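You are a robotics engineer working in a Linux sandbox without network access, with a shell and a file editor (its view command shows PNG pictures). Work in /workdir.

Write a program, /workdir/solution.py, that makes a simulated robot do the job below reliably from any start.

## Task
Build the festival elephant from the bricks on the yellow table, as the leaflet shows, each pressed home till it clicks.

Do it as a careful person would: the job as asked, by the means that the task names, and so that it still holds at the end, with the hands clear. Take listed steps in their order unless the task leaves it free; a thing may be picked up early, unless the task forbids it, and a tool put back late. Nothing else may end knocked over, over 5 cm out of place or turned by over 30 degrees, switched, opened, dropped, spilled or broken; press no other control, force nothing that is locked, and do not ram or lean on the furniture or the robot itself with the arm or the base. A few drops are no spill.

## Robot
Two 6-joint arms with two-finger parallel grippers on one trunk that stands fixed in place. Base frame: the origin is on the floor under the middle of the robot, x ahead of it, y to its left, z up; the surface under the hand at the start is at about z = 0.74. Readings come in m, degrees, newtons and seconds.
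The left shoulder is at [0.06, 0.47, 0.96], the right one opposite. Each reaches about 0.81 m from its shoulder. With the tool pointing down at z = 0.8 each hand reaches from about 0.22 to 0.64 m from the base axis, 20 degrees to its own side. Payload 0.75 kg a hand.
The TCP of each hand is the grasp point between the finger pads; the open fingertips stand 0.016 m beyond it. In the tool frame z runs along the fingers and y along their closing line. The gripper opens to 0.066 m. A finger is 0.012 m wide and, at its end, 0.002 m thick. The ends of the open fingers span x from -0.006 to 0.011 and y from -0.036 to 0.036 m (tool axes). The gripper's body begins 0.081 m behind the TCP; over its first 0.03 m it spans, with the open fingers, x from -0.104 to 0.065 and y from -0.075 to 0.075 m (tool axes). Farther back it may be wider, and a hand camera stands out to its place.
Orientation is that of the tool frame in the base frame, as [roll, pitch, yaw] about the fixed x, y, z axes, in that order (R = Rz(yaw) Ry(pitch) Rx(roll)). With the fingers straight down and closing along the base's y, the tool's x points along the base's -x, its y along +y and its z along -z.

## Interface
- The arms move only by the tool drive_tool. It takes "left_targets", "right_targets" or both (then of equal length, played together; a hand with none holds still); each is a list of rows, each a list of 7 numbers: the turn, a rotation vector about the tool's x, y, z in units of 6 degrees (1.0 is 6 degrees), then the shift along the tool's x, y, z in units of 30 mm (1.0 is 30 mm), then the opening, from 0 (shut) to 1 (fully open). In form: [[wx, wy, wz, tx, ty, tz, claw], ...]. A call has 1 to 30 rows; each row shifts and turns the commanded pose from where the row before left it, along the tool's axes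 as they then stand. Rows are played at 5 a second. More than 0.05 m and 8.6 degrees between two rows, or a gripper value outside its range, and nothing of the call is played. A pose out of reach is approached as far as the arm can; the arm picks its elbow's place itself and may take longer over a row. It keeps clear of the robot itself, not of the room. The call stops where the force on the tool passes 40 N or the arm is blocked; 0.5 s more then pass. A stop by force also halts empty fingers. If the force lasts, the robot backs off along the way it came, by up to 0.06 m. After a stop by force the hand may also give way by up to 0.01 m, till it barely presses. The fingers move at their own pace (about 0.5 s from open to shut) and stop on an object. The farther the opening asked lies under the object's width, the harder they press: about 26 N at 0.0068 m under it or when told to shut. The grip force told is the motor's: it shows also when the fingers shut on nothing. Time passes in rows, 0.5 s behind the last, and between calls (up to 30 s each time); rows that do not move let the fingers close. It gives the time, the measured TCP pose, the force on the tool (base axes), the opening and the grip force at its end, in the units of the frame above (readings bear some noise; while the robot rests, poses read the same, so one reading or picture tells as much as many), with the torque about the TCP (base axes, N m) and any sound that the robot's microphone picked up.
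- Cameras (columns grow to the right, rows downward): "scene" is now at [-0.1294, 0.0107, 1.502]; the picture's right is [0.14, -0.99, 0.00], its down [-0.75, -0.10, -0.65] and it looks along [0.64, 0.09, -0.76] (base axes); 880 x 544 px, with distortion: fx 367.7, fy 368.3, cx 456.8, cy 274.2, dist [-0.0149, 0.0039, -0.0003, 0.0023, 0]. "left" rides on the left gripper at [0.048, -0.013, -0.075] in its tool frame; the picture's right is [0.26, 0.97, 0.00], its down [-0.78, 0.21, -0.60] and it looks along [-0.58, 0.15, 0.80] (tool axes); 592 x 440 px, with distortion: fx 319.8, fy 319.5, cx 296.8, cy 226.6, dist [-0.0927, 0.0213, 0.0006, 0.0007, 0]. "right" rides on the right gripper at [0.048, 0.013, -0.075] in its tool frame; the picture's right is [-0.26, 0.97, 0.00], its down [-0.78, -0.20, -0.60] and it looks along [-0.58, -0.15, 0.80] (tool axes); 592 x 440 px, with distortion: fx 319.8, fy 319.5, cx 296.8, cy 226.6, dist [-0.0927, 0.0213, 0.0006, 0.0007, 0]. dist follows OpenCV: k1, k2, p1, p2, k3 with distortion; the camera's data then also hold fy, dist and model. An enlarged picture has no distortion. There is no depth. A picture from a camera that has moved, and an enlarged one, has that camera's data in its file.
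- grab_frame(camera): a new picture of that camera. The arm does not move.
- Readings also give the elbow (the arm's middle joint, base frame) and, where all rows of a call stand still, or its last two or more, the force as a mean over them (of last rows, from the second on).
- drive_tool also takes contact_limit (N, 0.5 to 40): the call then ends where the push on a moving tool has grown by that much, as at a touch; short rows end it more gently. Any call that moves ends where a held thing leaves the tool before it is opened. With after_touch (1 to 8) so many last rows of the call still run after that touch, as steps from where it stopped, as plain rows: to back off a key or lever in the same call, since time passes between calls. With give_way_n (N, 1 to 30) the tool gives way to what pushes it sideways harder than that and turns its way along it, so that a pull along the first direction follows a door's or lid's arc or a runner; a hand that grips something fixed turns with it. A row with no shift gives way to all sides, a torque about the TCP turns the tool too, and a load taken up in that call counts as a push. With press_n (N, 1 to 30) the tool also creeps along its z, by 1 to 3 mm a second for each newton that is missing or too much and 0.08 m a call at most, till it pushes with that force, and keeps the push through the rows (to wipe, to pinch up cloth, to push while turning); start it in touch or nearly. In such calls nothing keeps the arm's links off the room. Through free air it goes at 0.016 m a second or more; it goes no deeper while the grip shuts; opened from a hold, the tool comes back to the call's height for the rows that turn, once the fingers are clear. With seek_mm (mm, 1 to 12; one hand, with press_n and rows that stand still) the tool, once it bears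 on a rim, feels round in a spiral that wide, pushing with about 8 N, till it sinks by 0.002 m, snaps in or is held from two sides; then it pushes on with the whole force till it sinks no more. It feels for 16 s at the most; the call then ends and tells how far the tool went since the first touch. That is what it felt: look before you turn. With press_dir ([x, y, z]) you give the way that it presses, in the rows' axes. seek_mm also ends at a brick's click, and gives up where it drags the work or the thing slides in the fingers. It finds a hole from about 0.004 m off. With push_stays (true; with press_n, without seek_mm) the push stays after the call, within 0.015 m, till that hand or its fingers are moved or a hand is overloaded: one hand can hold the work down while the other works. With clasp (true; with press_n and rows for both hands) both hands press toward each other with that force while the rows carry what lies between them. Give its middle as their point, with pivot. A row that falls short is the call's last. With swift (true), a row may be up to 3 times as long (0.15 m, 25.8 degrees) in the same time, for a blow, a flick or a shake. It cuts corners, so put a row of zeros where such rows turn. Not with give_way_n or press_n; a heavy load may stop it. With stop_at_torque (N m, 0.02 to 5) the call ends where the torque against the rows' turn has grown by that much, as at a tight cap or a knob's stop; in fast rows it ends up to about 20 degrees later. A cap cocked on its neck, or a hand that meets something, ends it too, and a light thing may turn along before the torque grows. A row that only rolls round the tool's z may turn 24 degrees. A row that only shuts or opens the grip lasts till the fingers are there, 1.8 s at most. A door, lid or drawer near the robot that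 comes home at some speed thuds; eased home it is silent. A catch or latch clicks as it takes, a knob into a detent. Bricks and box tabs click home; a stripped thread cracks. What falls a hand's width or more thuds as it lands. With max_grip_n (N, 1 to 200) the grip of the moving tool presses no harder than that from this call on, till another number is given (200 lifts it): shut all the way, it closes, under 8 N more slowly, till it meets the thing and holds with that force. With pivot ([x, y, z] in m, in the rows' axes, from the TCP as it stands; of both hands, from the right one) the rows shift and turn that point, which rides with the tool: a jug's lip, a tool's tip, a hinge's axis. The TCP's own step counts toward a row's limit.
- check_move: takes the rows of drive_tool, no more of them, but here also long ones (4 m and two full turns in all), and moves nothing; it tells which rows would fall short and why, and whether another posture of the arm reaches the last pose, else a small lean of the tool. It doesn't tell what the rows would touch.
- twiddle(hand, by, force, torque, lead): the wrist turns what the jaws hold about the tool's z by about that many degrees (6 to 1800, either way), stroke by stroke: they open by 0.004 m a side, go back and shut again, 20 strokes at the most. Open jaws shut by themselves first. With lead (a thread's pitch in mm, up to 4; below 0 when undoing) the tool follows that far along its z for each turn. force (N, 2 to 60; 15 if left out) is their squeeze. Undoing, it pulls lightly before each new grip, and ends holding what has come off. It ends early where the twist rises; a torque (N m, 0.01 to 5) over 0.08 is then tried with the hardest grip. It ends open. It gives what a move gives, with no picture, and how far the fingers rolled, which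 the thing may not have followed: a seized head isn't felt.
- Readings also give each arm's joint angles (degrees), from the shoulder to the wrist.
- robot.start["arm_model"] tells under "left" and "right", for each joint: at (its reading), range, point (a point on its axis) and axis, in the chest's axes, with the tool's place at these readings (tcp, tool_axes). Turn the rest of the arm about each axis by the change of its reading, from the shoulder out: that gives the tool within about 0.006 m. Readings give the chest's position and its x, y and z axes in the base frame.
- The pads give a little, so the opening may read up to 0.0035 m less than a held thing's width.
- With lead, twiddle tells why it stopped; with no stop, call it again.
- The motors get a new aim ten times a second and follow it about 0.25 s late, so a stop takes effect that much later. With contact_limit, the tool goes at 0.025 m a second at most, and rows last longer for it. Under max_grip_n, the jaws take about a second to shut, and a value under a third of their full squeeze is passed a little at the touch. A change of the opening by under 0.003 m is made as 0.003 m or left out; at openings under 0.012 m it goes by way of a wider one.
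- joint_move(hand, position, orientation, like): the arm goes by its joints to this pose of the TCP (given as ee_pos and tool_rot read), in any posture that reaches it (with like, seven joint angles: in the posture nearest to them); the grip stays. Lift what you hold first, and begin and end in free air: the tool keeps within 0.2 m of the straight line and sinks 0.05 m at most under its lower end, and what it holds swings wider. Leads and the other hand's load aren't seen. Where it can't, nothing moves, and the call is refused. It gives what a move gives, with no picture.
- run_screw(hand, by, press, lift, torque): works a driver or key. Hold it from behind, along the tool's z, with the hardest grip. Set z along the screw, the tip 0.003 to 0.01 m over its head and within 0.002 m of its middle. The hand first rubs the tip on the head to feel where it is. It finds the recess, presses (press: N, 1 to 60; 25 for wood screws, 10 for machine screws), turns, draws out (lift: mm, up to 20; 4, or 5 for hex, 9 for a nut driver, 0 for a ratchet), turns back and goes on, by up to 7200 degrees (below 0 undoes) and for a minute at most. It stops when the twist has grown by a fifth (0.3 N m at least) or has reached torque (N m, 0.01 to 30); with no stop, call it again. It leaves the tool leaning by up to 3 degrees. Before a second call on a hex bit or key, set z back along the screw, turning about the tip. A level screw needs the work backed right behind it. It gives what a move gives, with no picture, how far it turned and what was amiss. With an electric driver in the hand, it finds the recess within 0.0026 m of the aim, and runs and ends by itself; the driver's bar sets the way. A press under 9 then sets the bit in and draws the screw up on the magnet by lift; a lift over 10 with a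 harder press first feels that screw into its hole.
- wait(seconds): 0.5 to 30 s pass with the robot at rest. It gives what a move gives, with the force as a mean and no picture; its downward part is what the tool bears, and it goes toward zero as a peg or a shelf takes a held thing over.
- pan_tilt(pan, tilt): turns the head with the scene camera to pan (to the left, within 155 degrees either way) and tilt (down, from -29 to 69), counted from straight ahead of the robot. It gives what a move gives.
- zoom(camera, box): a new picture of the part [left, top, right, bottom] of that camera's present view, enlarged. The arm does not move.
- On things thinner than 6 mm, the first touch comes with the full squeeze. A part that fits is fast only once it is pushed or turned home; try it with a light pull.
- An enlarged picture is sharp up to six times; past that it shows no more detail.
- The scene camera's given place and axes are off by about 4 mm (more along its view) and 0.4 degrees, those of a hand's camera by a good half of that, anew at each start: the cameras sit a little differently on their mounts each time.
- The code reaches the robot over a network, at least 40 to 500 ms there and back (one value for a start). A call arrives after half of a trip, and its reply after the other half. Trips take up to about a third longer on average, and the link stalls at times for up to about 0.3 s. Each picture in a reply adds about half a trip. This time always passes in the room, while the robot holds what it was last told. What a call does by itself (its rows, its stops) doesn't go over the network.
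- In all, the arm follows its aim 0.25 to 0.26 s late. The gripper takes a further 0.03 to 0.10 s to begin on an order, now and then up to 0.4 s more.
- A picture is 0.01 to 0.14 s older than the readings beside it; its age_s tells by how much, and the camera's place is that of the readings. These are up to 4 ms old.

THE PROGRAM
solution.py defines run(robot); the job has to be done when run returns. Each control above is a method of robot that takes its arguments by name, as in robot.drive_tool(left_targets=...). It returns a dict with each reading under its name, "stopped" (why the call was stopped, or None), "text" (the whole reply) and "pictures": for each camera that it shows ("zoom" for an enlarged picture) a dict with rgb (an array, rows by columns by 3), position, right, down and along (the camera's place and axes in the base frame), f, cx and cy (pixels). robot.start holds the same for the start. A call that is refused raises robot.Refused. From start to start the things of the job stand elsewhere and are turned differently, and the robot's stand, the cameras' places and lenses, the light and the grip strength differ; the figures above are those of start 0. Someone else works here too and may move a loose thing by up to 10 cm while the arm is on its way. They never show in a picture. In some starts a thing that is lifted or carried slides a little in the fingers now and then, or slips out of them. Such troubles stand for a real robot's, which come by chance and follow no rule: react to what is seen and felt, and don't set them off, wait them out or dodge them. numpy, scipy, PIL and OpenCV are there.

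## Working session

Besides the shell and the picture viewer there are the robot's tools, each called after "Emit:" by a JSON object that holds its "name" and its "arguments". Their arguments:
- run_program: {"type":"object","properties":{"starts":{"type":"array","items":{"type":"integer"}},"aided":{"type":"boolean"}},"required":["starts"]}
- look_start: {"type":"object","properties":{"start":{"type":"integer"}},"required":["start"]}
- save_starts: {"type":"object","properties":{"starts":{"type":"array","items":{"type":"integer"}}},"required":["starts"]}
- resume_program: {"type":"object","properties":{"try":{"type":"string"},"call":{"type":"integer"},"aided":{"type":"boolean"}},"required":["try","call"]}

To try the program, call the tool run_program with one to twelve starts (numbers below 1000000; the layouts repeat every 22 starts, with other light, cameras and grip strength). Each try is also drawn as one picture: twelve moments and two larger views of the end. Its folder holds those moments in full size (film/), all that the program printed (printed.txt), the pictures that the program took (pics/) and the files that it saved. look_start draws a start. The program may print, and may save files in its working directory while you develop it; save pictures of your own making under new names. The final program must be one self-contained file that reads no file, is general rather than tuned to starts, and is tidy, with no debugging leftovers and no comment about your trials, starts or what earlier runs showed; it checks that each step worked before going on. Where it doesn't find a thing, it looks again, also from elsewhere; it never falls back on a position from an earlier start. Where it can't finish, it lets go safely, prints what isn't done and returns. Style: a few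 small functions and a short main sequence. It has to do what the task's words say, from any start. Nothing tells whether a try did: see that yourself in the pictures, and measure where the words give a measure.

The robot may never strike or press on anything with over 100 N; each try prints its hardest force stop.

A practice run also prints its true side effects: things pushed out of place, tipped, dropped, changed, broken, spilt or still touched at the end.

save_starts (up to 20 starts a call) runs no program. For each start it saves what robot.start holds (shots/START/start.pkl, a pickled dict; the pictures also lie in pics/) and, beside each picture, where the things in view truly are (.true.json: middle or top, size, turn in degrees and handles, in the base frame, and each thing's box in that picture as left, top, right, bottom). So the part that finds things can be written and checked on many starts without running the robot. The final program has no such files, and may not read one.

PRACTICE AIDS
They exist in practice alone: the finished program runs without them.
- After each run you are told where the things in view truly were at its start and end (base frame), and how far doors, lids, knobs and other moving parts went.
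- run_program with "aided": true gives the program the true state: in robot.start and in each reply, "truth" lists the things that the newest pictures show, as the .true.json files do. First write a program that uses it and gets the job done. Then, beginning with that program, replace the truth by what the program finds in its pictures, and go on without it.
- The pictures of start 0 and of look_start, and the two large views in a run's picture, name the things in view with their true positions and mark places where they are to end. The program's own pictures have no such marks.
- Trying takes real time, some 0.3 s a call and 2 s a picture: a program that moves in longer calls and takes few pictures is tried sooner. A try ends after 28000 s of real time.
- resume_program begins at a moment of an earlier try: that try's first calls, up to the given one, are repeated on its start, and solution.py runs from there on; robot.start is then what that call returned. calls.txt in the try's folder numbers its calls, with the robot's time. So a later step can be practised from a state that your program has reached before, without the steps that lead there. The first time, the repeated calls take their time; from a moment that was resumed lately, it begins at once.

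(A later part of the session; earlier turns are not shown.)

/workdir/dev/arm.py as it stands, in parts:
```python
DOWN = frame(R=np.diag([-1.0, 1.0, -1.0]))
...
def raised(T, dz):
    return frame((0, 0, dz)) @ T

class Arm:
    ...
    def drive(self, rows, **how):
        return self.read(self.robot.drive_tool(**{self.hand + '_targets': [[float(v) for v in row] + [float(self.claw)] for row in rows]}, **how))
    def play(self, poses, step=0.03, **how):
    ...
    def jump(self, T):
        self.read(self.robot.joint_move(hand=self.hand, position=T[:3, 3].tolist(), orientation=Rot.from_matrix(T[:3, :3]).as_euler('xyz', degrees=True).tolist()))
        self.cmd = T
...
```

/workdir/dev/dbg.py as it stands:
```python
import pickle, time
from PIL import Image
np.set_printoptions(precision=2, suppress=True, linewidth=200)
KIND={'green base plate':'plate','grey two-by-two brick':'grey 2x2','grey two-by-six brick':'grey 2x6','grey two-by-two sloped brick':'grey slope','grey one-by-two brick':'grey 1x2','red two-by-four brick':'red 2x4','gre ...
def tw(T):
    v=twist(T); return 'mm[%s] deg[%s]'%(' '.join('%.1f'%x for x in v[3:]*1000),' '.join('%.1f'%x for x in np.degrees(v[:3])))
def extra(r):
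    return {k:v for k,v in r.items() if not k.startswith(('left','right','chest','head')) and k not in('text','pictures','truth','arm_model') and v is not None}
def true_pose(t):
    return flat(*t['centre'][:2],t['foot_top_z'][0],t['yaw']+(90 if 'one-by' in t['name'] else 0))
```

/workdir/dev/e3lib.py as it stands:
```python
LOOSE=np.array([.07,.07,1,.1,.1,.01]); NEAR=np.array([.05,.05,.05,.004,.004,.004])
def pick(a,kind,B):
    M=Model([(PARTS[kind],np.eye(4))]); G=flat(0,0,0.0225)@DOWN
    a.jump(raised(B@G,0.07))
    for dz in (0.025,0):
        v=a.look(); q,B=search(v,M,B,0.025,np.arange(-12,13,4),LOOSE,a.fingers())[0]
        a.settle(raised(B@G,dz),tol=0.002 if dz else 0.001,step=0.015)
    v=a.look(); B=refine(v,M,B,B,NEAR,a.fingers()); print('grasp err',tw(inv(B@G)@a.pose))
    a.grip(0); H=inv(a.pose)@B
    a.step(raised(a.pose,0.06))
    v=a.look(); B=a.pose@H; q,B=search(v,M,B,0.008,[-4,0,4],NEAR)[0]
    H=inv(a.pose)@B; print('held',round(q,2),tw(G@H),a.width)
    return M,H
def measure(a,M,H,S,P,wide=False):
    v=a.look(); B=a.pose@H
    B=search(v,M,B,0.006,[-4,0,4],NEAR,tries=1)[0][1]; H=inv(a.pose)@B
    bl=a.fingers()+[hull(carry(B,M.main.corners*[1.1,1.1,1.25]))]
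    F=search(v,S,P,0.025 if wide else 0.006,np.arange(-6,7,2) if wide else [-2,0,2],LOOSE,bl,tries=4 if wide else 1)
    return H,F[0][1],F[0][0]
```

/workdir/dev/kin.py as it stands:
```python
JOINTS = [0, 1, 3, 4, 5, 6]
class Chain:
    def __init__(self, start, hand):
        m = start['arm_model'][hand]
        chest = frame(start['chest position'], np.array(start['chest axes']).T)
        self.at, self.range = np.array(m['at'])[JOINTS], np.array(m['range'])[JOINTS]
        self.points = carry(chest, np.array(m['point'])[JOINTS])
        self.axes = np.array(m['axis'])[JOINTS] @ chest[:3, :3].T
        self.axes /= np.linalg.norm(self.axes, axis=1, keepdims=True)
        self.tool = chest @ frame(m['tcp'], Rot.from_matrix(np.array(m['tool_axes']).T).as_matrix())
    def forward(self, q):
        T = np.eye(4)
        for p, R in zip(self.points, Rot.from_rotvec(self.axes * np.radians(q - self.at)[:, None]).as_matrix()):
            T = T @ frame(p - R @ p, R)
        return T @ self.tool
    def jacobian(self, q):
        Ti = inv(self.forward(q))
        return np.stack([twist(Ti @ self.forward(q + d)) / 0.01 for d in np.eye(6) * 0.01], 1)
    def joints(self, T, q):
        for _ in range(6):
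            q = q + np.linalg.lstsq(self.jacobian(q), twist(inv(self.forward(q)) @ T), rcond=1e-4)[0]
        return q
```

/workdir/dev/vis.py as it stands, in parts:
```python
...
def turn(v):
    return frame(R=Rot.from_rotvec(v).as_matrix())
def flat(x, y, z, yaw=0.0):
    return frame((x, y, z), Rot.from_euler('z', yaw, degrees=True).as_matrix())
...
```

View /workdir/pics/m1.png

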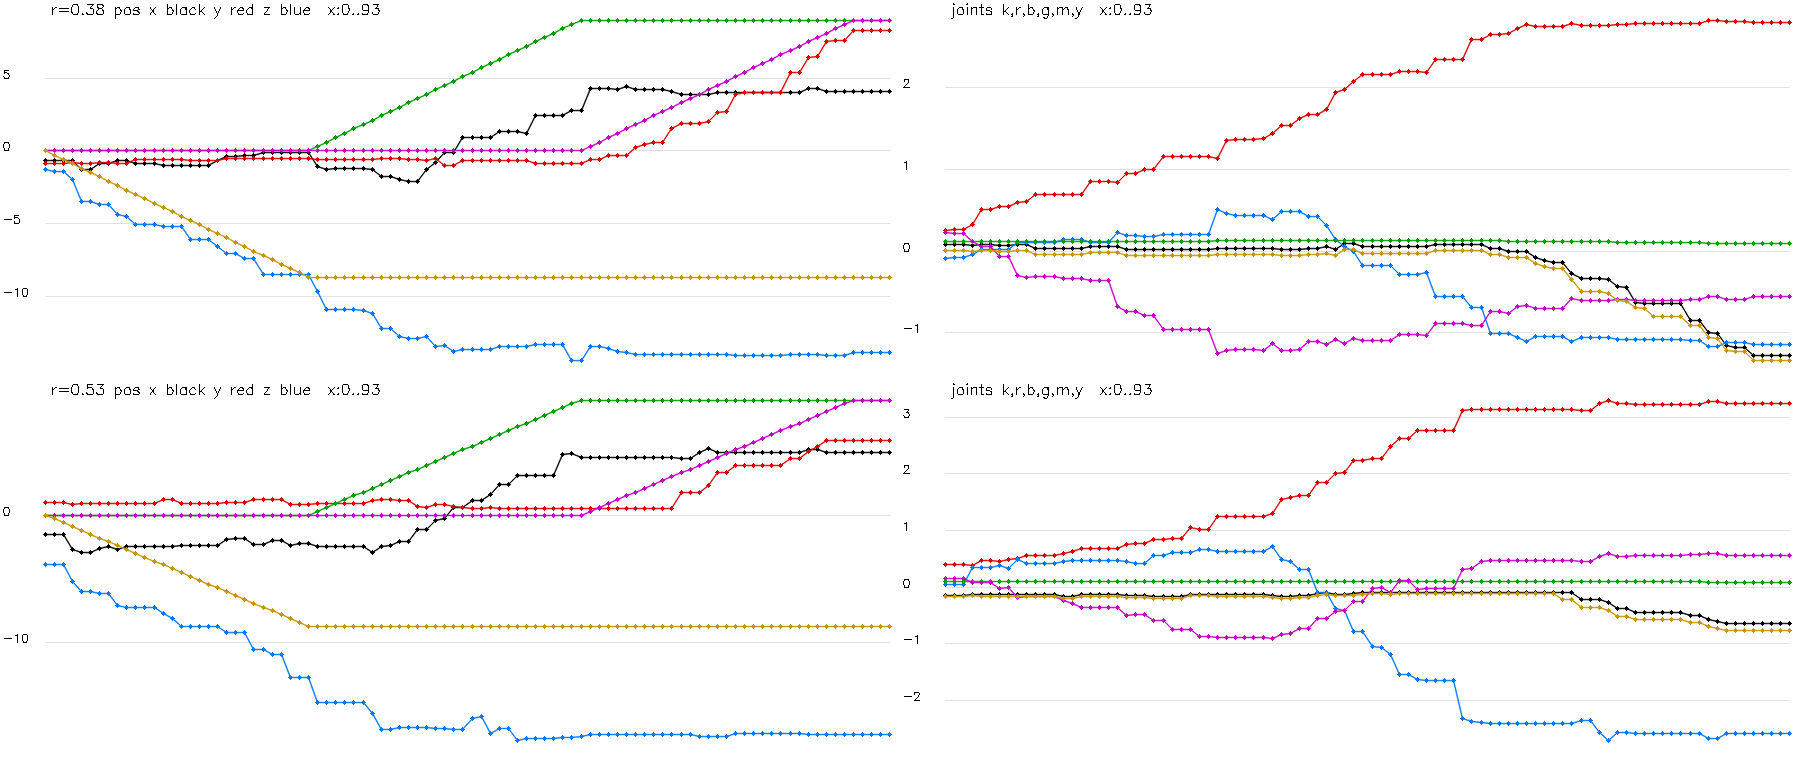

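```bash
cd /workdir
cat > dev/e8.py <<'EOF'
def run(robot):
    a=Arm(robot,'left')
    G=flat(0.06+0.42,0.47,0.86,0)@DOWN
    a.jump(raised(G,0.03)); a.play([G],step=0.01)
    q0=a.chain.joints(G,a.q)
    def test(name,f,n=14):
        E=[];t0=a.reply['time']
        for k in range(n+2):
            f((-1)**k); E.append(np.r_[a.q-a.chain.joints(a.cmd,a.q),(a.pose-a.cmd)[:3,3]*1000])
        E=np.array(E[2:]); print(name,'dt %.1f'%((a.reply['time']-t0)/(n+2))); print('  mean+',E[::2].mean(0),'\n  mean-',E[1::2].mean(0),'\n  sd',np.sqrt((E[::2].var(0,ddof=1)+E[1::2].var(0,ddof=1))/2))
    d=np.array([0.6,1.8,1.2,0.8,-0.8,0.8])
    test('joints 1 row',lambda s:a.play([a.chain.forward(q0+s*d)],step=0.05))
    test('joints many rows',lambda s:a.play([a.chain.forward(q0+s*d)],step=0.008))
    test('joint_move',lambda s:a.jump(a.chain.forward(q0+s*d)))
    c=q0-np.array([0,0.8,0.5,0,0,0]); w=np.array([0,0,0,.5,.5,0])
    a.play([a.chain.forward(c)])
    test('wrist small',lambda s:a.play([a.chain.forward(c+s*w)]))
    C=a.chain.forward(c); a.play([C])
    test('pure rot',lambda s:a.play([C@turn([s*0.008,s*0.008,0])]))
    a.play([C])
    def shift(s):
        a.drive([[0,0,0,s*0.001,0,0]])
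    test('tiny shift',shift)
EOF
cat dev/vis.py dev/kin.py dev/arm.py dev/dbg.py dev/e3lib.py dev/e8.py > solution.py
```

```text
(no output)
```

Emit:
{"name": "run_program", "arguments": {"starts": [12]}}

```text
start 12: the program ran to its end; ended at 100 s after 101 calls; force stops 0; side effects: none; picture: runs/013_start12/film.png
truly, at the start (base frame, m): green base plate middle [0.519, 0.189, 0.745], turned -92.0 degrees; grey two-by-two brick middle [0.306, 0.589, 0.752], turned 126.0 degrees; grey two-by-two brick middle [0.417, 0.009, 0.752], turned -124.0 degrees; grey two-by-six brick middle [0.627, 0.211, 0.752], turned -114.0 degrees; grey two-by-two sloped brick middle [0.58, 0.409, 0.752], turned 10.0 degrees; grey one-by-two brick middle [0.413, 0.597, 0.752], turned 22.0 degrees; red two-by-four brick middle [0.451, -0.065, 0.752], turned -19.0 degrees; grey two-by-four brick middle [0.596, -0.175, 0.752], turned 138.0 degrees; pink two-by-four brick middle [0.315, 0.296, 0.752], turned 137.0 degrees; grey two-by-two sloped brick middle [0.353, 0.202, 0.752], turned 61.0 degrees; blue two-by-two brick middle [0.31, 0.386, 0.752], turned 110.0 degrees; orange round brick middle [0.391, 0.126, 0.752], turned -51.0 degrees
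truly, at the end (base frame, m): green base plate middle [0.519, 0.189, 0.745], turned -92.0 degrees; grey two-by-two brick middle [0.306, 0.589, 0.752], turned 126.0 degrees; grey two-by-two brick middle [0.417, 0.009, 0.752], turned -124.0 degrees; grey two-by-six brick middle [0.627, 0.211, 0.752], turned -114.0 degrees; grey two-by-two sloped brick middle [0.58, 0.409, 0.752], turned 10.0 degrees; grey one-by-two brick middle [0.413, 0.597, 0.752], turned 22.0 degrees; red two-by-four brick middle [0.451, -0.065, 0.752], turned -19.0 degrees; grey two-by-four brick middle [0.596, -0.175, 0.752], turned 138.0 degrees; pink two-by-four brick middle [0.315, 0.296, 0.752], turned 137.0 degrees; grey two-by-two sloped brick middle [0.353, 0.202, 0.752], turned 61.0 degrees; blue two-by-two brick middle [0.31, 0.386, 0.752], turned 110.0 degrees; orange round brick middle [0.391, 0.126, 0.752], turned -51.0 degrees
joints 1 row dt 0.8
  mean+ [-0.32  0.43 -0.34 -0.2   0.16 -0.34  0.75  2.89 -1.69] 
  mean- [  0.09   2.07   0.53   0.13  -0.1    0.22  -6.11  -1.1  -17.71] 
  sd [0.17 0.25 0.51 0.12 0.4  0.15 1.7  1.27 1.78]
joints many rows dt 1.9
  mean+ [-0.07  0.09  0.02 -0.27  0.11  0.09 -0.67  1.29 -0.73] 
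  mean- [  0.16   1.91   0.69   0.28  -0.07  -0.03  -6.91  -2.07 -17.27] 
  sd [0.08 0.14 0.24 0.07 0.21 0.18 0.69 0.6  0.46]
joint_move dt 0.9
  mean+ [-0.12  0.09  0.03 -0.18  0.01 -0.22 -0.42  1.36 -0.79] 
  mean- [  0.11   1.8    0.83   0.21  -0.12   0.19  -7.47  -1.54 -17.13] 
  sd [0.05 0.11 0.18 0.09 0.24 0.22 0.27 0.19 0.23]
wrist small dt 0.8
  mean+ [ 0.04  0.83  0.55 -0.21 -0.25  0.18 -3.94  0.35 -8.55] 
  mean- [ 0.04  0.82  0.55  0.21  0.37  0.09 -6.08 -0.93 -8.59] 
  sd [0.08 0.02 0.03 0.16 0.17 0.18 0.57 0.67 0.11]
pure rot dt 0.8
  mean+ [ 0.35  0.59  0.76 -0.2  -0.06  0.43 -5.51 -1.96 -7.77] 
  mean- [-0.04  1.09 -0.05  0.08  0.42  0.04 -2.98  0.1  -7.86] 
  sd [0.11 0.02 0.08 0.11 0.17 0.15 0.44 0.75 0.39]
tiny shift dt 0.8
  mean+ [ 0.14  0.85  0.2  -0.47 -0.14  0.49 -2.14  0.4  -7.16] 
  mean- [ 0.14  0.85  0.2  -0.47 -0.14  0.49 -2.14  0.4  -7.16] 
  sd [0. 0. 0. 0. 0. 0. 0. 0. 0.]
```

```bash
cd /workdir
cat > dev/e9.py <<'EOF'
def run(robot):
    a=Arm(robot,'left')
    for r in (0.40,0.54):
        G=flat(0.06+r,0.47,0.84,0)@DOWN
        a.jump(raised(G,0.03))
        q0=a.chain.joints(G,a.q); qb=a.chain.joints(raised(G,0.008),a.q)-np.array([0.6,1.7,1.3,0.7,-0.6,0.7])
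        for name,f in (('jump',lambda:a.jump(raised(G,-0.003))),('rows',lambda:a.drive([[0,0,0,0,0,1/30]]*3)),('press',lambda:a.drive([np.zeros(6)],press_n=3))):
            E=[]
            for k in range(8):
                a.jump(a.chain.forward(qb)); p0=a.pose; a.jump(G); p1=a.pose; f(); p2=a.pose
                E.append(np.r_[(p0-G)[:3,3],(p1-G)[:3,3],(p2-p1)[:3,3]]*1000)
            E=np.array(E); print(r,name,'back/hover/descent\n  mean',E.mean(0),'\n  sd',E.std(0,ddof=1))
EOF
cat dev/vis.py dev/kin.py dev/arm.py dev/dbg.py dev/e3lib.py dev/e9.py > solution.py
```

```text
(no output)
```

Emit:
{"name": "run_program", "arguments": {"starts": [12]}}

```text
start 12: the program ran to its end; ended at 129 s after 146 calls; force stops 0; side effects: none; picture: runs/014_start12/film.png
truly, at the start (base frame, m): green base plate middle [0.519, 0.189, 0.745], turned -92.0 degrees; grey two-by-two brick middle [0.306, 0.589, 0.752], turned 126.0 degrees; grey two-by-two brick middle [0.417, 0.009, 0.752], turned -124.0 degrees; grey two-by-six brick middle [0.627, 0.211, 0.752], turned -114.0 degrees; grey two-by-two sloped brick middle [0.58, 0.409, 0.752], turned 10.0 degrees; grey one-by-two brick middle [0.413, 0.597, 0.752], turned 22.0 degrees; red two-by-four brick middle [0.451, -0.065, 0.752], turned -19.0 degrees; grey two-by-four brick middle [0.596, -0.175, 0.752], turned 138.0 degrees; pink two-by-four brick middle [0.315, 0.296, 0.752], turned 137.0 degrees; grey two-by-two sloped brick middle [0.353, 0.202, 0.752], turned 61.0 degrees; blue two-by-two brick middle [0.31, 0.386, 0.752], turned 110.0 degrees; orange round brick middle [0.391, 0.126, 0.752], turned -51.0 degrees
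truly, at the end (base frame, m): green base plate middle [0.519, 0.189, 0.745], turned -92.0 degrees; grey two-by-two brick middle [0.306, 0.589, 0.752], turned 126.0 degrees; grey two-by-two brick middle [0.417, 0.009, 0.752], turned -124.0 degrees; grey two-by-six brick middle [0.627, 0.211, 0.752], turned -114.0 degrees; grey two-by-two sloped brick middle [0.58, 0.409, 0.752], turned 10.0 degrees; grey one-by-two brick middle [0.413, 0.597, 0.752], turned 22.0 degrees; red two-by-four brick middle [0.451, -0.065, 0.752], turned -19.0 degrees; grey two-by-four brick middle [0.596, -0.175, 0.752], turned 138.0 degrees; pink two-by-four brick middle [0.315, 0.296, 0.752], turned 137.0 degrees; grey two-by-two sloped brick middle [0.353, 0.202, 0.752], turned 61.0 degrees; blue two-by-two brick middle [0.31, 0.386, 0.752], turned 110.0 degrees; orange round brick middle [0.391, 0.126, 0.752], turned -51.0 degrees; elephant leaflet middle [0.838, 0.114, 0.873], turned -105.0 degrees
0.4 jump back/hover/descent
  mean [ 2.2   4.59 11.36 -0.53  1.45 -0.85 -0.15 -0.23 -3.41] 
  sd [2.31 0.27 5.11 0.15 0.23 0.2  0.41 0.21 0.41]
0.4 rows back/hover/descent
  mean [ 1.35  4.5   9.76 -0.51  1.61 -0.79 -0.44 -0.36 -3.55] 
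  sd [0.29 0.32 0.21 0.27 0.25 0.22 0.62 0.24 0.37]
0.4 press back/hover/descent
  mean [ 1.39  4.58  9.58 -0.51  1.73 -0.79 -0.29 -0.49 -1.71] 
  sd [0.3  0.14 0.24 0.27 0.18 0.24 0.36 0.47 0.57]
0.54 jump back/hover/descent
  mean [-0.24  5.85  6.61 -1.54  1.63 -3.25 -0.03 -0.51 -3.05] 
  sd [1.24 0.3  6.07 0.24 0.51 0.16 0.28 0.43 0.48]
0.54 rows back/hover/descent
  mean [-0.7   5.8   4.29 -1.43  1.94 -3.2  -0.38 -0.48 -3.46] 
  sd [0.21 0.3  0.3  0.25 0.19 0.49 0.45 0.19 1.19]
0.54 press back/hover/descent
  mean [-0.56  6.    4.2  -1.53  1.69 -3.2  -0.2  -0.36 -1.8 ] 
  sd [0.21 0.31 0.23 0.27 0.26 0.35 0.46 0.22 0.59]
```

```bash
cd /workdir; ls; ls dev; wc -l dev/*.py
```

```text
dev
mont.py
pics
runs
shots
solution.py
start0
arm.py
base0.py
dbg.py
e1.py
e2.py
e3.py
e3lib.py
e4.py
e5.py
e6.py
e7.py
e8.py
e9.py
keep.pkl
kin.py
plot.py
t1.py
t2.py
t3.py
t4.py
t5.py
util.py
vis.py
vis0.py
vis1.py
   70 dev/arm.py
   37 dev/base0.py
   10 dev/dbg.py
   28 dev/e1.py
   24 dev/e2.py
   41 dev/e3.py
   19 dev/e3lib.py
   20 dev/e4.py
   28 dev/e5.py
   15 dev/e6.py
   11 dev/e7.py
   23 dev/e8.py
   12 dev/e9.py
   22 dev/kin.py
   14 dev/plot.py
   25 dev/t1.py
   17 dev/t2.py
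   30 dev/t3.py
    6 dev/t4.py
    8 dev/t5.py
   28 dev/util.py
  259 dev/vis.py
   46 dev/vis0.py
  213 dev/vis1.py
 1006 total
```

```bash
cd /workdir; cat dev/vis0.py dev/vis1.py
```

```text
import numpy as np, cv2
from scipy.spatial.transform import Rotation as Rot
from scipy.spatial import ConvexHull

PITCH, HIGH, STUD, R_OUT, R_IN, PLATE_H, GAP = 0.016, 0.0192, 0.0043, 0.00465, 0.0029, 0.0064, 0.0002
TABLE = 0.74

def frame(p=(0, 0, 0), R=np.eye(3)):
    T = np.eye(4); T[:3, :3] = R; T[:3, 3] = p
    return T
def turn(v):
    return frame(R=Rot.from_rotvec(v).as_matrix())
def flat(x, y, z, yaw=0.0):
    return frame((x, y, z), Rot.from_euler('z', yaw, degrees=True).as_matrix())
inv = np.linalg.inv
def carry(T, P):
    return P @ T[:3, :3].T + T[:3, 3]
def twist(T):
    return np.r_[Rot.from_matrix(T[:3, :3]).as_rotvec(), T[:3, 3]]
def untwist(v):
    return frame(v[3:], Rot.from_rotvec(v[:3]).as_matrix())

class View:
    def __init__(self, pic):
        self.rgb = pic['rgb']
        self.f = np.array([pic['f'], pic.get('fy', pic['f'])])
        self.c = np.array([pic['cx'], pic['cy']])
        self.dist = np.array(pic.get('dist', np.zeros(5)), float)
        self.T = frame(pic['position'], Rot.from_matrix(np.c_[pic['right'], pic['down'], pic['along']]).as_matrix())
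        self.Ti = inv(self.T)
        self.eye = self.T[:3, 3]
        self.log = cv2.GaussianBlur(np.log(self.rgb.astype(np.float32) + 25), (0, 0), 0.8)
    def project(self, P):
        Q = carry(self.Ti, P)
        z = np.maximum(Q[..., 2], 1e-3)
        x, y = np.clip(Q[..., 0] / z, -2, 2), np.clip(Q[..., 1] / z, -2, 2)
        k1, k2, p1, p2, _ = self.dist
        r = x * x + y * y
        k = 1 + k1 * r + k2 * r * r
        return np.stack([x * k + 2 * p1 * x * y + p2 * (r + 2 * x * x), y * k + p1 * (r + 2 * y * y) + 2 * p2 * x * y], -1) * self.f + self.c
    def inside(self, uv, m=3):
        h, w = self.rgb.shape[:2]
        return (uv[..., 0] > m) & (uv[..., 0] < w - 1 - m) & (uv[..., 1] > m) & (uv[..., 1] < h - 1 - m)
    def sample(self, uv, img=None):
        uv = uv.astype(np.float32)
        return cv2.remap(self.log if img is None else img, uv[..., 0], uv[..., 1], cv2.INTER_LINEAR, borderMode=cv2.BORDER_REPLICATE)

TINTS = {'table': (0.08, -0.45), 'grey': (0.0, 0.0), 'pink': (0.45, 0.2), 'red': (1.15, -0.05),
         'orange': (0.65, -0.9), 'blue': (-0.55, 0.6), 'green': (-0.8, -0.5)}

def tint_names(log):
    uv = log[..., [0, 2]] - log[..., 1:2]
    d = ((uv[..., None, :] - np.array(list(TINTS.values()), np.float32)) ** 2).sum(-1)
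    return d.argmin(-1)

def hull(points):
    return np.unique(ConvexHull(points).equations.round(6), axis=0)

def circle(c, r, n):
    a = (np.arange(n) + 0.5) * 2 * np.pi / n
    d = np.c_[np.cos(a), np.sin(a), 0 * a]
    return np.c_[c + r * d, -d[:, 1], d[:, 0], 0 * a]

def segment(a, b):
    n = max(2, int(np.linalg.norm(b - a) / 0.0016))
    t = np.linspace(0, 1, n + 2)[1:-1, None]
    return np.c_[a + t * (b - a), np.tile((b - a) / np.linalg.norm(b - a), (n, 1))]

LIP = 0.0068
class Part:
    def __init__(self, colour, nx, ny, form='box', high=None):
        high = high or HIGH
        self.colour, self.form, self.high = colour, form, high
        a, b = nx * PITCH / 2 - GAP, ny * PITCH / 2 - GAP
        self.half = np.array([a, b])
        self.studs = np.array([[(i - (nx - 1) / 2) * PITCH, (j - (ny - 1) / 2) * PITCH, high + STUD]
                               for i in range(1 if form == 'slope' else nx) for j in range(ny)])
        if form == 'round':
            self.lines = np.vstack([circle((0, 0, z), a, 56) for z in (0, high)])
            self.corners = self.lines[::2, :3]
        else:
            side = [(-a, 0), (a, 0)] + ([(a, LIP), (0, high)] if form == 'slope' else [(a, high)]) + [(-a, high)]
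            u, v = (np.array([[x, y, z] for x, z in side]) for y in (-b, b))
            pairs = list(zip(u, v)) + list(zip(u, np.roll(u, 1, 0))) + list(zip(v, np.roll(v, 1, 0)))
            self.lines = np.vstack([segment(*p) for p in pairs])
            self.corners = np.vstack([u, v])
        self.rings = np.vstack([circle(s, r, 12) for s in self.studs for r in (R_IN, R_OUT)])

class Model:
    def __init__(self, placed):
        self.main = placed[0][0]
        move = lambda T, E: np.c_[carry(T, E[:, :3]), E[:, 3:] @ T[:3, :3].T]
        E = [np.vstack([move(T, p.lines), move(T, p.rings)]) for p, T in placed]
        self.owner = np.concatenate([np.full(len(e), i) for i, e in enumerate(E)])
        self.ring = np.concatenate([np.r_[np.zeros(len(p.lines), bool), np.ones(len(p.rings), bool)] for p, _ in placed])
        self.points, self.tangents = np.hsplit(np.vstack(E), 2)
        self.solids = [hull(carry(T, p.corners)) for p, T in placed]
        self.studs = np.vstack([carry(T, p.studs) for p, T in placed])
    def seen(self, eye, P):
        ok = ~hidden(eye, P, self.solids, -0.0002)
        for z in np.unique(self.studs[:, 2].round(5)):
            S = self.studs[abs(self.studs[:, 2] - z) < 1e-4, :2]
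            for level in (z - 0.0003, z - STUD / 2):
                i = np.flatnonzero(ok & (P[:, 2] < level) & (eye[2] > level))
                Q = P[i, :2] + (eye - P[i])[:, :2] * ((level - P[i, 2]) / (eye[2] - P[i, 2]))[:, None]
                ok[i] = (((Q[:, None] - S) ** 2).sum(-1) > (R_OUT + 0.0003) ** 2).all(1)
        return ok

def hidden(eye, P, solids, margin=0.0):
    out = np.zeros(P.shape[:-1], bool)
    for H in solids:
        start = H[:, :3] @ eye + H[:, 3] - margin
        rate = (P - eye) @ H[:, :3].T
        t = -start / np.where(abs(rate) < 1e-12, 1e-12, rate)
        out |= np.where(rate < 0, t, 0).max(-1) < np.minimum(np.where(rate >= 0, t, 1).min(-1), 1)
    return out

def visible(view, model, T, blockers):
    P = carry(T, model.points)
    return model.seen(carry(inv(T), view.eye), model.points) & view.inside(view.project(P)) & ~hidden(view.eye, P, blockers)

def outline(view, model, T, i):
    P = carry(T, model.points[i])
    uv = view.project(P)
    t = view.project(P + model.tangents[i] @ T[:3, :3].T * 1e-4) - uv
    t /= np.linalg.norm(t, axis=1, keepdims=True) + 1e-12
    return P, uv, t, np.c_[-t[:, 1], t[:, 0]]

def support(view, model, T, blockers=()):
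    i = np.flatnonzero(visible(view, model, T, blockers))
    if len(i) < 12:
        return i, np.zeros(len(i))
    _, uv, t, n = outline(view, model, T, i)
    s = view.sample(uv[:, None] + np.stack([n, -n, t, -t], 1))
    across, along = ((s[:, 0] - s[:, 1]) ** 2).sum(1), ((s[:, 2] - s[:, 3]) ** 2).sum(1)
    return i, (across - along) / (across + along + 0.004)

def solve(view, T, P, n, off, weight, prior, sigma):
    """One Gauss-Newton step: the model's points P are to move by off pixels along n."""
    uv = view.project(carry(T, P))
    J = np.stack([((view.project(carry(T @ untwist(d), P)) - uv) * n).sum(1) / 1e-5 for d in np.eye(6) * 1e-5], 1)
    Jp = np.eye(6) / sigma[:, None]
    rp = -twist(inv(prior) @ T) / sigma
    w, step = weight, np.zeros(6)
    for _ in range(4):
        step = np.linalg.solve(J.T * w @ J + Jp.T @ Jp, J.T * w @ off + Jp.T @ rp)
        r = abs(off - J @ step)
        w = weight / (1 + (r / max(0.35, 1.5 * np.median(r))) ** 2) ** 2
    return T @ untwist(step)

def refine(view, model, T, prior, sigma, blockers=(), reaches=(0.002, 0.0015, 0.001, 0.0007, 0.0007)):
    for k, reach in enumerate(reaches):
        if k % 2 == 0:
            i = np.flatnonzero(visible(view, model, T, blockers))
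        if len(i) < 12:
            return T
        P, uv, _, n = outline(view, model, T, i)
        scale = view.f[0] / np.linalg.norm(P - view.eye, axis=1)
        span = np.maximum(np.where(model.ring[i], 0.0007, reach) * scale, 1.2)
        u = np.linspace(-1, 1, 17) * span[:, None]
        at = uv[:, None] + u[..., None] * n[:, None]
        g = np.sqrt(((view.sample(at + 0.7 * n[:, None]) - view.sample(at - 0.7 * n[:, None])) ** 2).sum(-1))
        peak = (g[:, 1:-1] >= g[:, :-2]) & (g[:, 1:-1] > g[:, 2:])
        j = (np.minimum(g[:, 1:-1], 0.3) * peak * (1 - 0.5 * np.linspace(-1, 1, 17)[1:-1] ** 2)).argmax(1) + 1
        r = np.arange(len(i))
        a, b, c = g[r, j - 1], g[r, j], g[r, j + 1]
        off = u[r, j] + np.clip(0.5 * (a - c) / (a - 2 * b + c - 1e-9), -1, 1) * span / 8
        weight = 0.5 * peak[r, j - 1] * b * b / (b * b + 0.06 ** 2)
        T = solve(view, T, model.points[i], n, off, weight, prior, sigma)
    return T

def plane_grid(half, res):
    xs, ys = (np.arange(-round(h / res), round(h / res) + 1) * res for h in half)
    return np.stack(np.meshgrid(xs, ys) + (np.zeros((len(ys), len(xs))),), -1)

def ring_map(view, T, half, res=0.0005):
    """How much each spot of the plane T looks like the top of a stud, and its colour."""
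    G = plane_grid(half, res)
    uv = view.project(carry(T, G))
    log = view.sample(uv)
    grey = cv2.GaussianBlur(log.mean(2), (0, 0), 0.6)
    gx, gy = cv2.Sobel(grey, cv2.CV_32F, 1, 0) / 8, cv2.Sobel(grey, cv2.CV_32F, 0, 1) / 8
    norm = view.inside(uv) / (np.hypot(gx, gy) + 0.015)
    K = plane_grid((0.006, 0.006), res)
    r = np.linalg.norm(K, axis=-1) + 1e-9
    a, b = (np.exp(-((r - x) / 0.0005) ** 2) for x in (R_IN, R_OUT))
    w = (0.65 * a / a.sum() - 0.35 * b / b.sum()) / r
    S = cv2.filter2D((gx * norm).astype(np.float32), -1, w * K[..., 0]) + cv2.filter2D((gy * norm).astype(np.float32), -1, w * K[..., 1])
    return np.maximum(S, -0.7 * S), tint_names(cv2.blur(log, (15, 15))), G

def search(view, model, guess, span, yaws, sigma, blockers=(), tries=4):
    """Fit the model near the guess: match its studs over shifts and turns, then refine on its edges."""
    part, res = model.main, 0.0005
    top = guess @ flat(0, 0, part.studs[0, 2])
    m = np.linalg.norm(part.half) + PITCH
    S, tint, G = ring_map(view, top, (span + m, span + m), res)
    names = list(TINTS)
    S = S * ((tint == names.index(part.colour)) | (tint == names.index('grey')) | (part.colour == 'grey') & (tint == 0))
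    y, x = np.nonzero((S == cv2.dilate(S, np.ones((15, 15)))) & (S > 0.42))
    peaks = carry(top, G[y, x])
    C = carry(top, G[::2, ::2])
    open_ = view.inside(view.project(C), 10) & ~hidden(view.eye, C, blockers)
    spots = np.zeros(S.shape, np.float32)
    spots[y, x] = S[y, x]
    wide = 0.0012 + 0.015 * m
    D = cv2.GaussianBlur(spots, (0, 0), wide / res)[::2, ::2] * 2 * np.pi * (wide / res) ** 2
    plus, minus = ((D - 0.15) * open_).astype(np.float32), D
    studs = part.studs[:, :2]
    around = np.unique(np.vstack([studs + d for d in PITCH * np.array([(1, 0), (-1, 0), (0, 1), (0, -1)])]).round(4), axis=0)
    around = around[np.linalg.norm(around[:, None] - studs, axis=2).min(1) > 0.001]
    o, n = int(m / res / 2), int(span / res / 2)
    c = D.shape[0] // 2
    found = []
    for yaw in yaws:
        R = flat(0, 0, 0, yaw)[:2, :2]
        total = np.zeros((2 * n + 1, 2 * n + 1), np.float32)
        for img, pts, sign in ((plus, studs, 1), (minus, around, -1)):
            for dx, dy in np.rint(pts @ R.T / res / 2).astype(int):
                total += sign * img[c + dy - n:c + dy + n + 1, c + dx - n:c + dx + n + 1]
        ys, xs = np.nonzero((total == cv2.dilate(total, np.ones((9, 9)))) & (total > max(0.3, 0.6 * total.max())))
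        found += [(total[a, b], (b - n) * 2 * res, (a - n) * 2 * res, yaw) for a, b in zip(ys, xs)]
    fits, used = [], []
    for s, x, y, yaw in sorted(found, reverse=True):
        if len(used) >= tries:
            break
        if any(np.hypot(x - a, y - b) < 0.007 and abs((yaw - w + 180) % 360 - 180) < 30 for a, b, w in used):
            continue
        used.append((x, y, yaw))
        T = guess @ flat(x, y, 0, yaw)
        prior = guess @ flat(0, 0, 0, yaw)
        for gate in (0.004, 0.003, 0.002):
            uv, pv = view.project(carry(T, part.studs)), view.project(peaks)
            d = np.linalg.norm(uv[:, None] - pv, axis=2)
            k = np.flatnonzero(d.min(1) < gate * view.f[0] / np.linalg.norm(T[:3, 3] - view.eye))
            if len(k):
                off = (pv[d.argmin(1)] - uv)[k].ravel()
                T = solve(view, T, np.repeat(part.studs[k], 2, 0), np.tile(np.eye(2), (len(k), 1)), off, np.ones(2 * len(k)), prior, sigma)
        T = refine(view, model, T, prior, sigma, blockers)
        fits.append((quality(view, model, T, blockers), T))
    return sorted(fits, key=lambda f: -f[0])

def quality(view, model, T, blockers=()):
    i, s = support(view, model, T, blockers)
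    ring = model.ring[i]
    return 0.5 * (s[ring].sum() / (ring.sum() + 5) + s[~ring].sum() / ((~ring).sum() + 5))

def parts():
    return {'plate': Part('green', 10, 6, high=PLATE_H), 'grey 2x2': Part('grey', 2, 2), 'grey 2x6': Part('grey', 6, 2),
         'grey slope': Part('grey', 2, 2, 'slope'), 'grey 1x2': Part('grey', 1, 2), 'red 2x4': Part('red', 4, 2),
         'grey 2x4': Part('grey', 4, 2), 'pink 2x4': Part('pink', 4, 2), 'blue 2x2': Part('blue', 2, 2),
         'orange round': Part('orange', 2, 2, 'round')}
PARTS = parts()

def fingers(tool, width):
    out = []
    for s in (-1, 1):
        P = [(x, s * (width / 2 + y), z) for z, xs, ys in ((0.018, (-0.008, 0.008), (-0.001, 0.004)), (-0.062, (-0.024, 0.024), (-0.001, 0.036))) for x in xs for y in ys]
        out.append(hull(carry(tool, np.array(P))))
    return out
```

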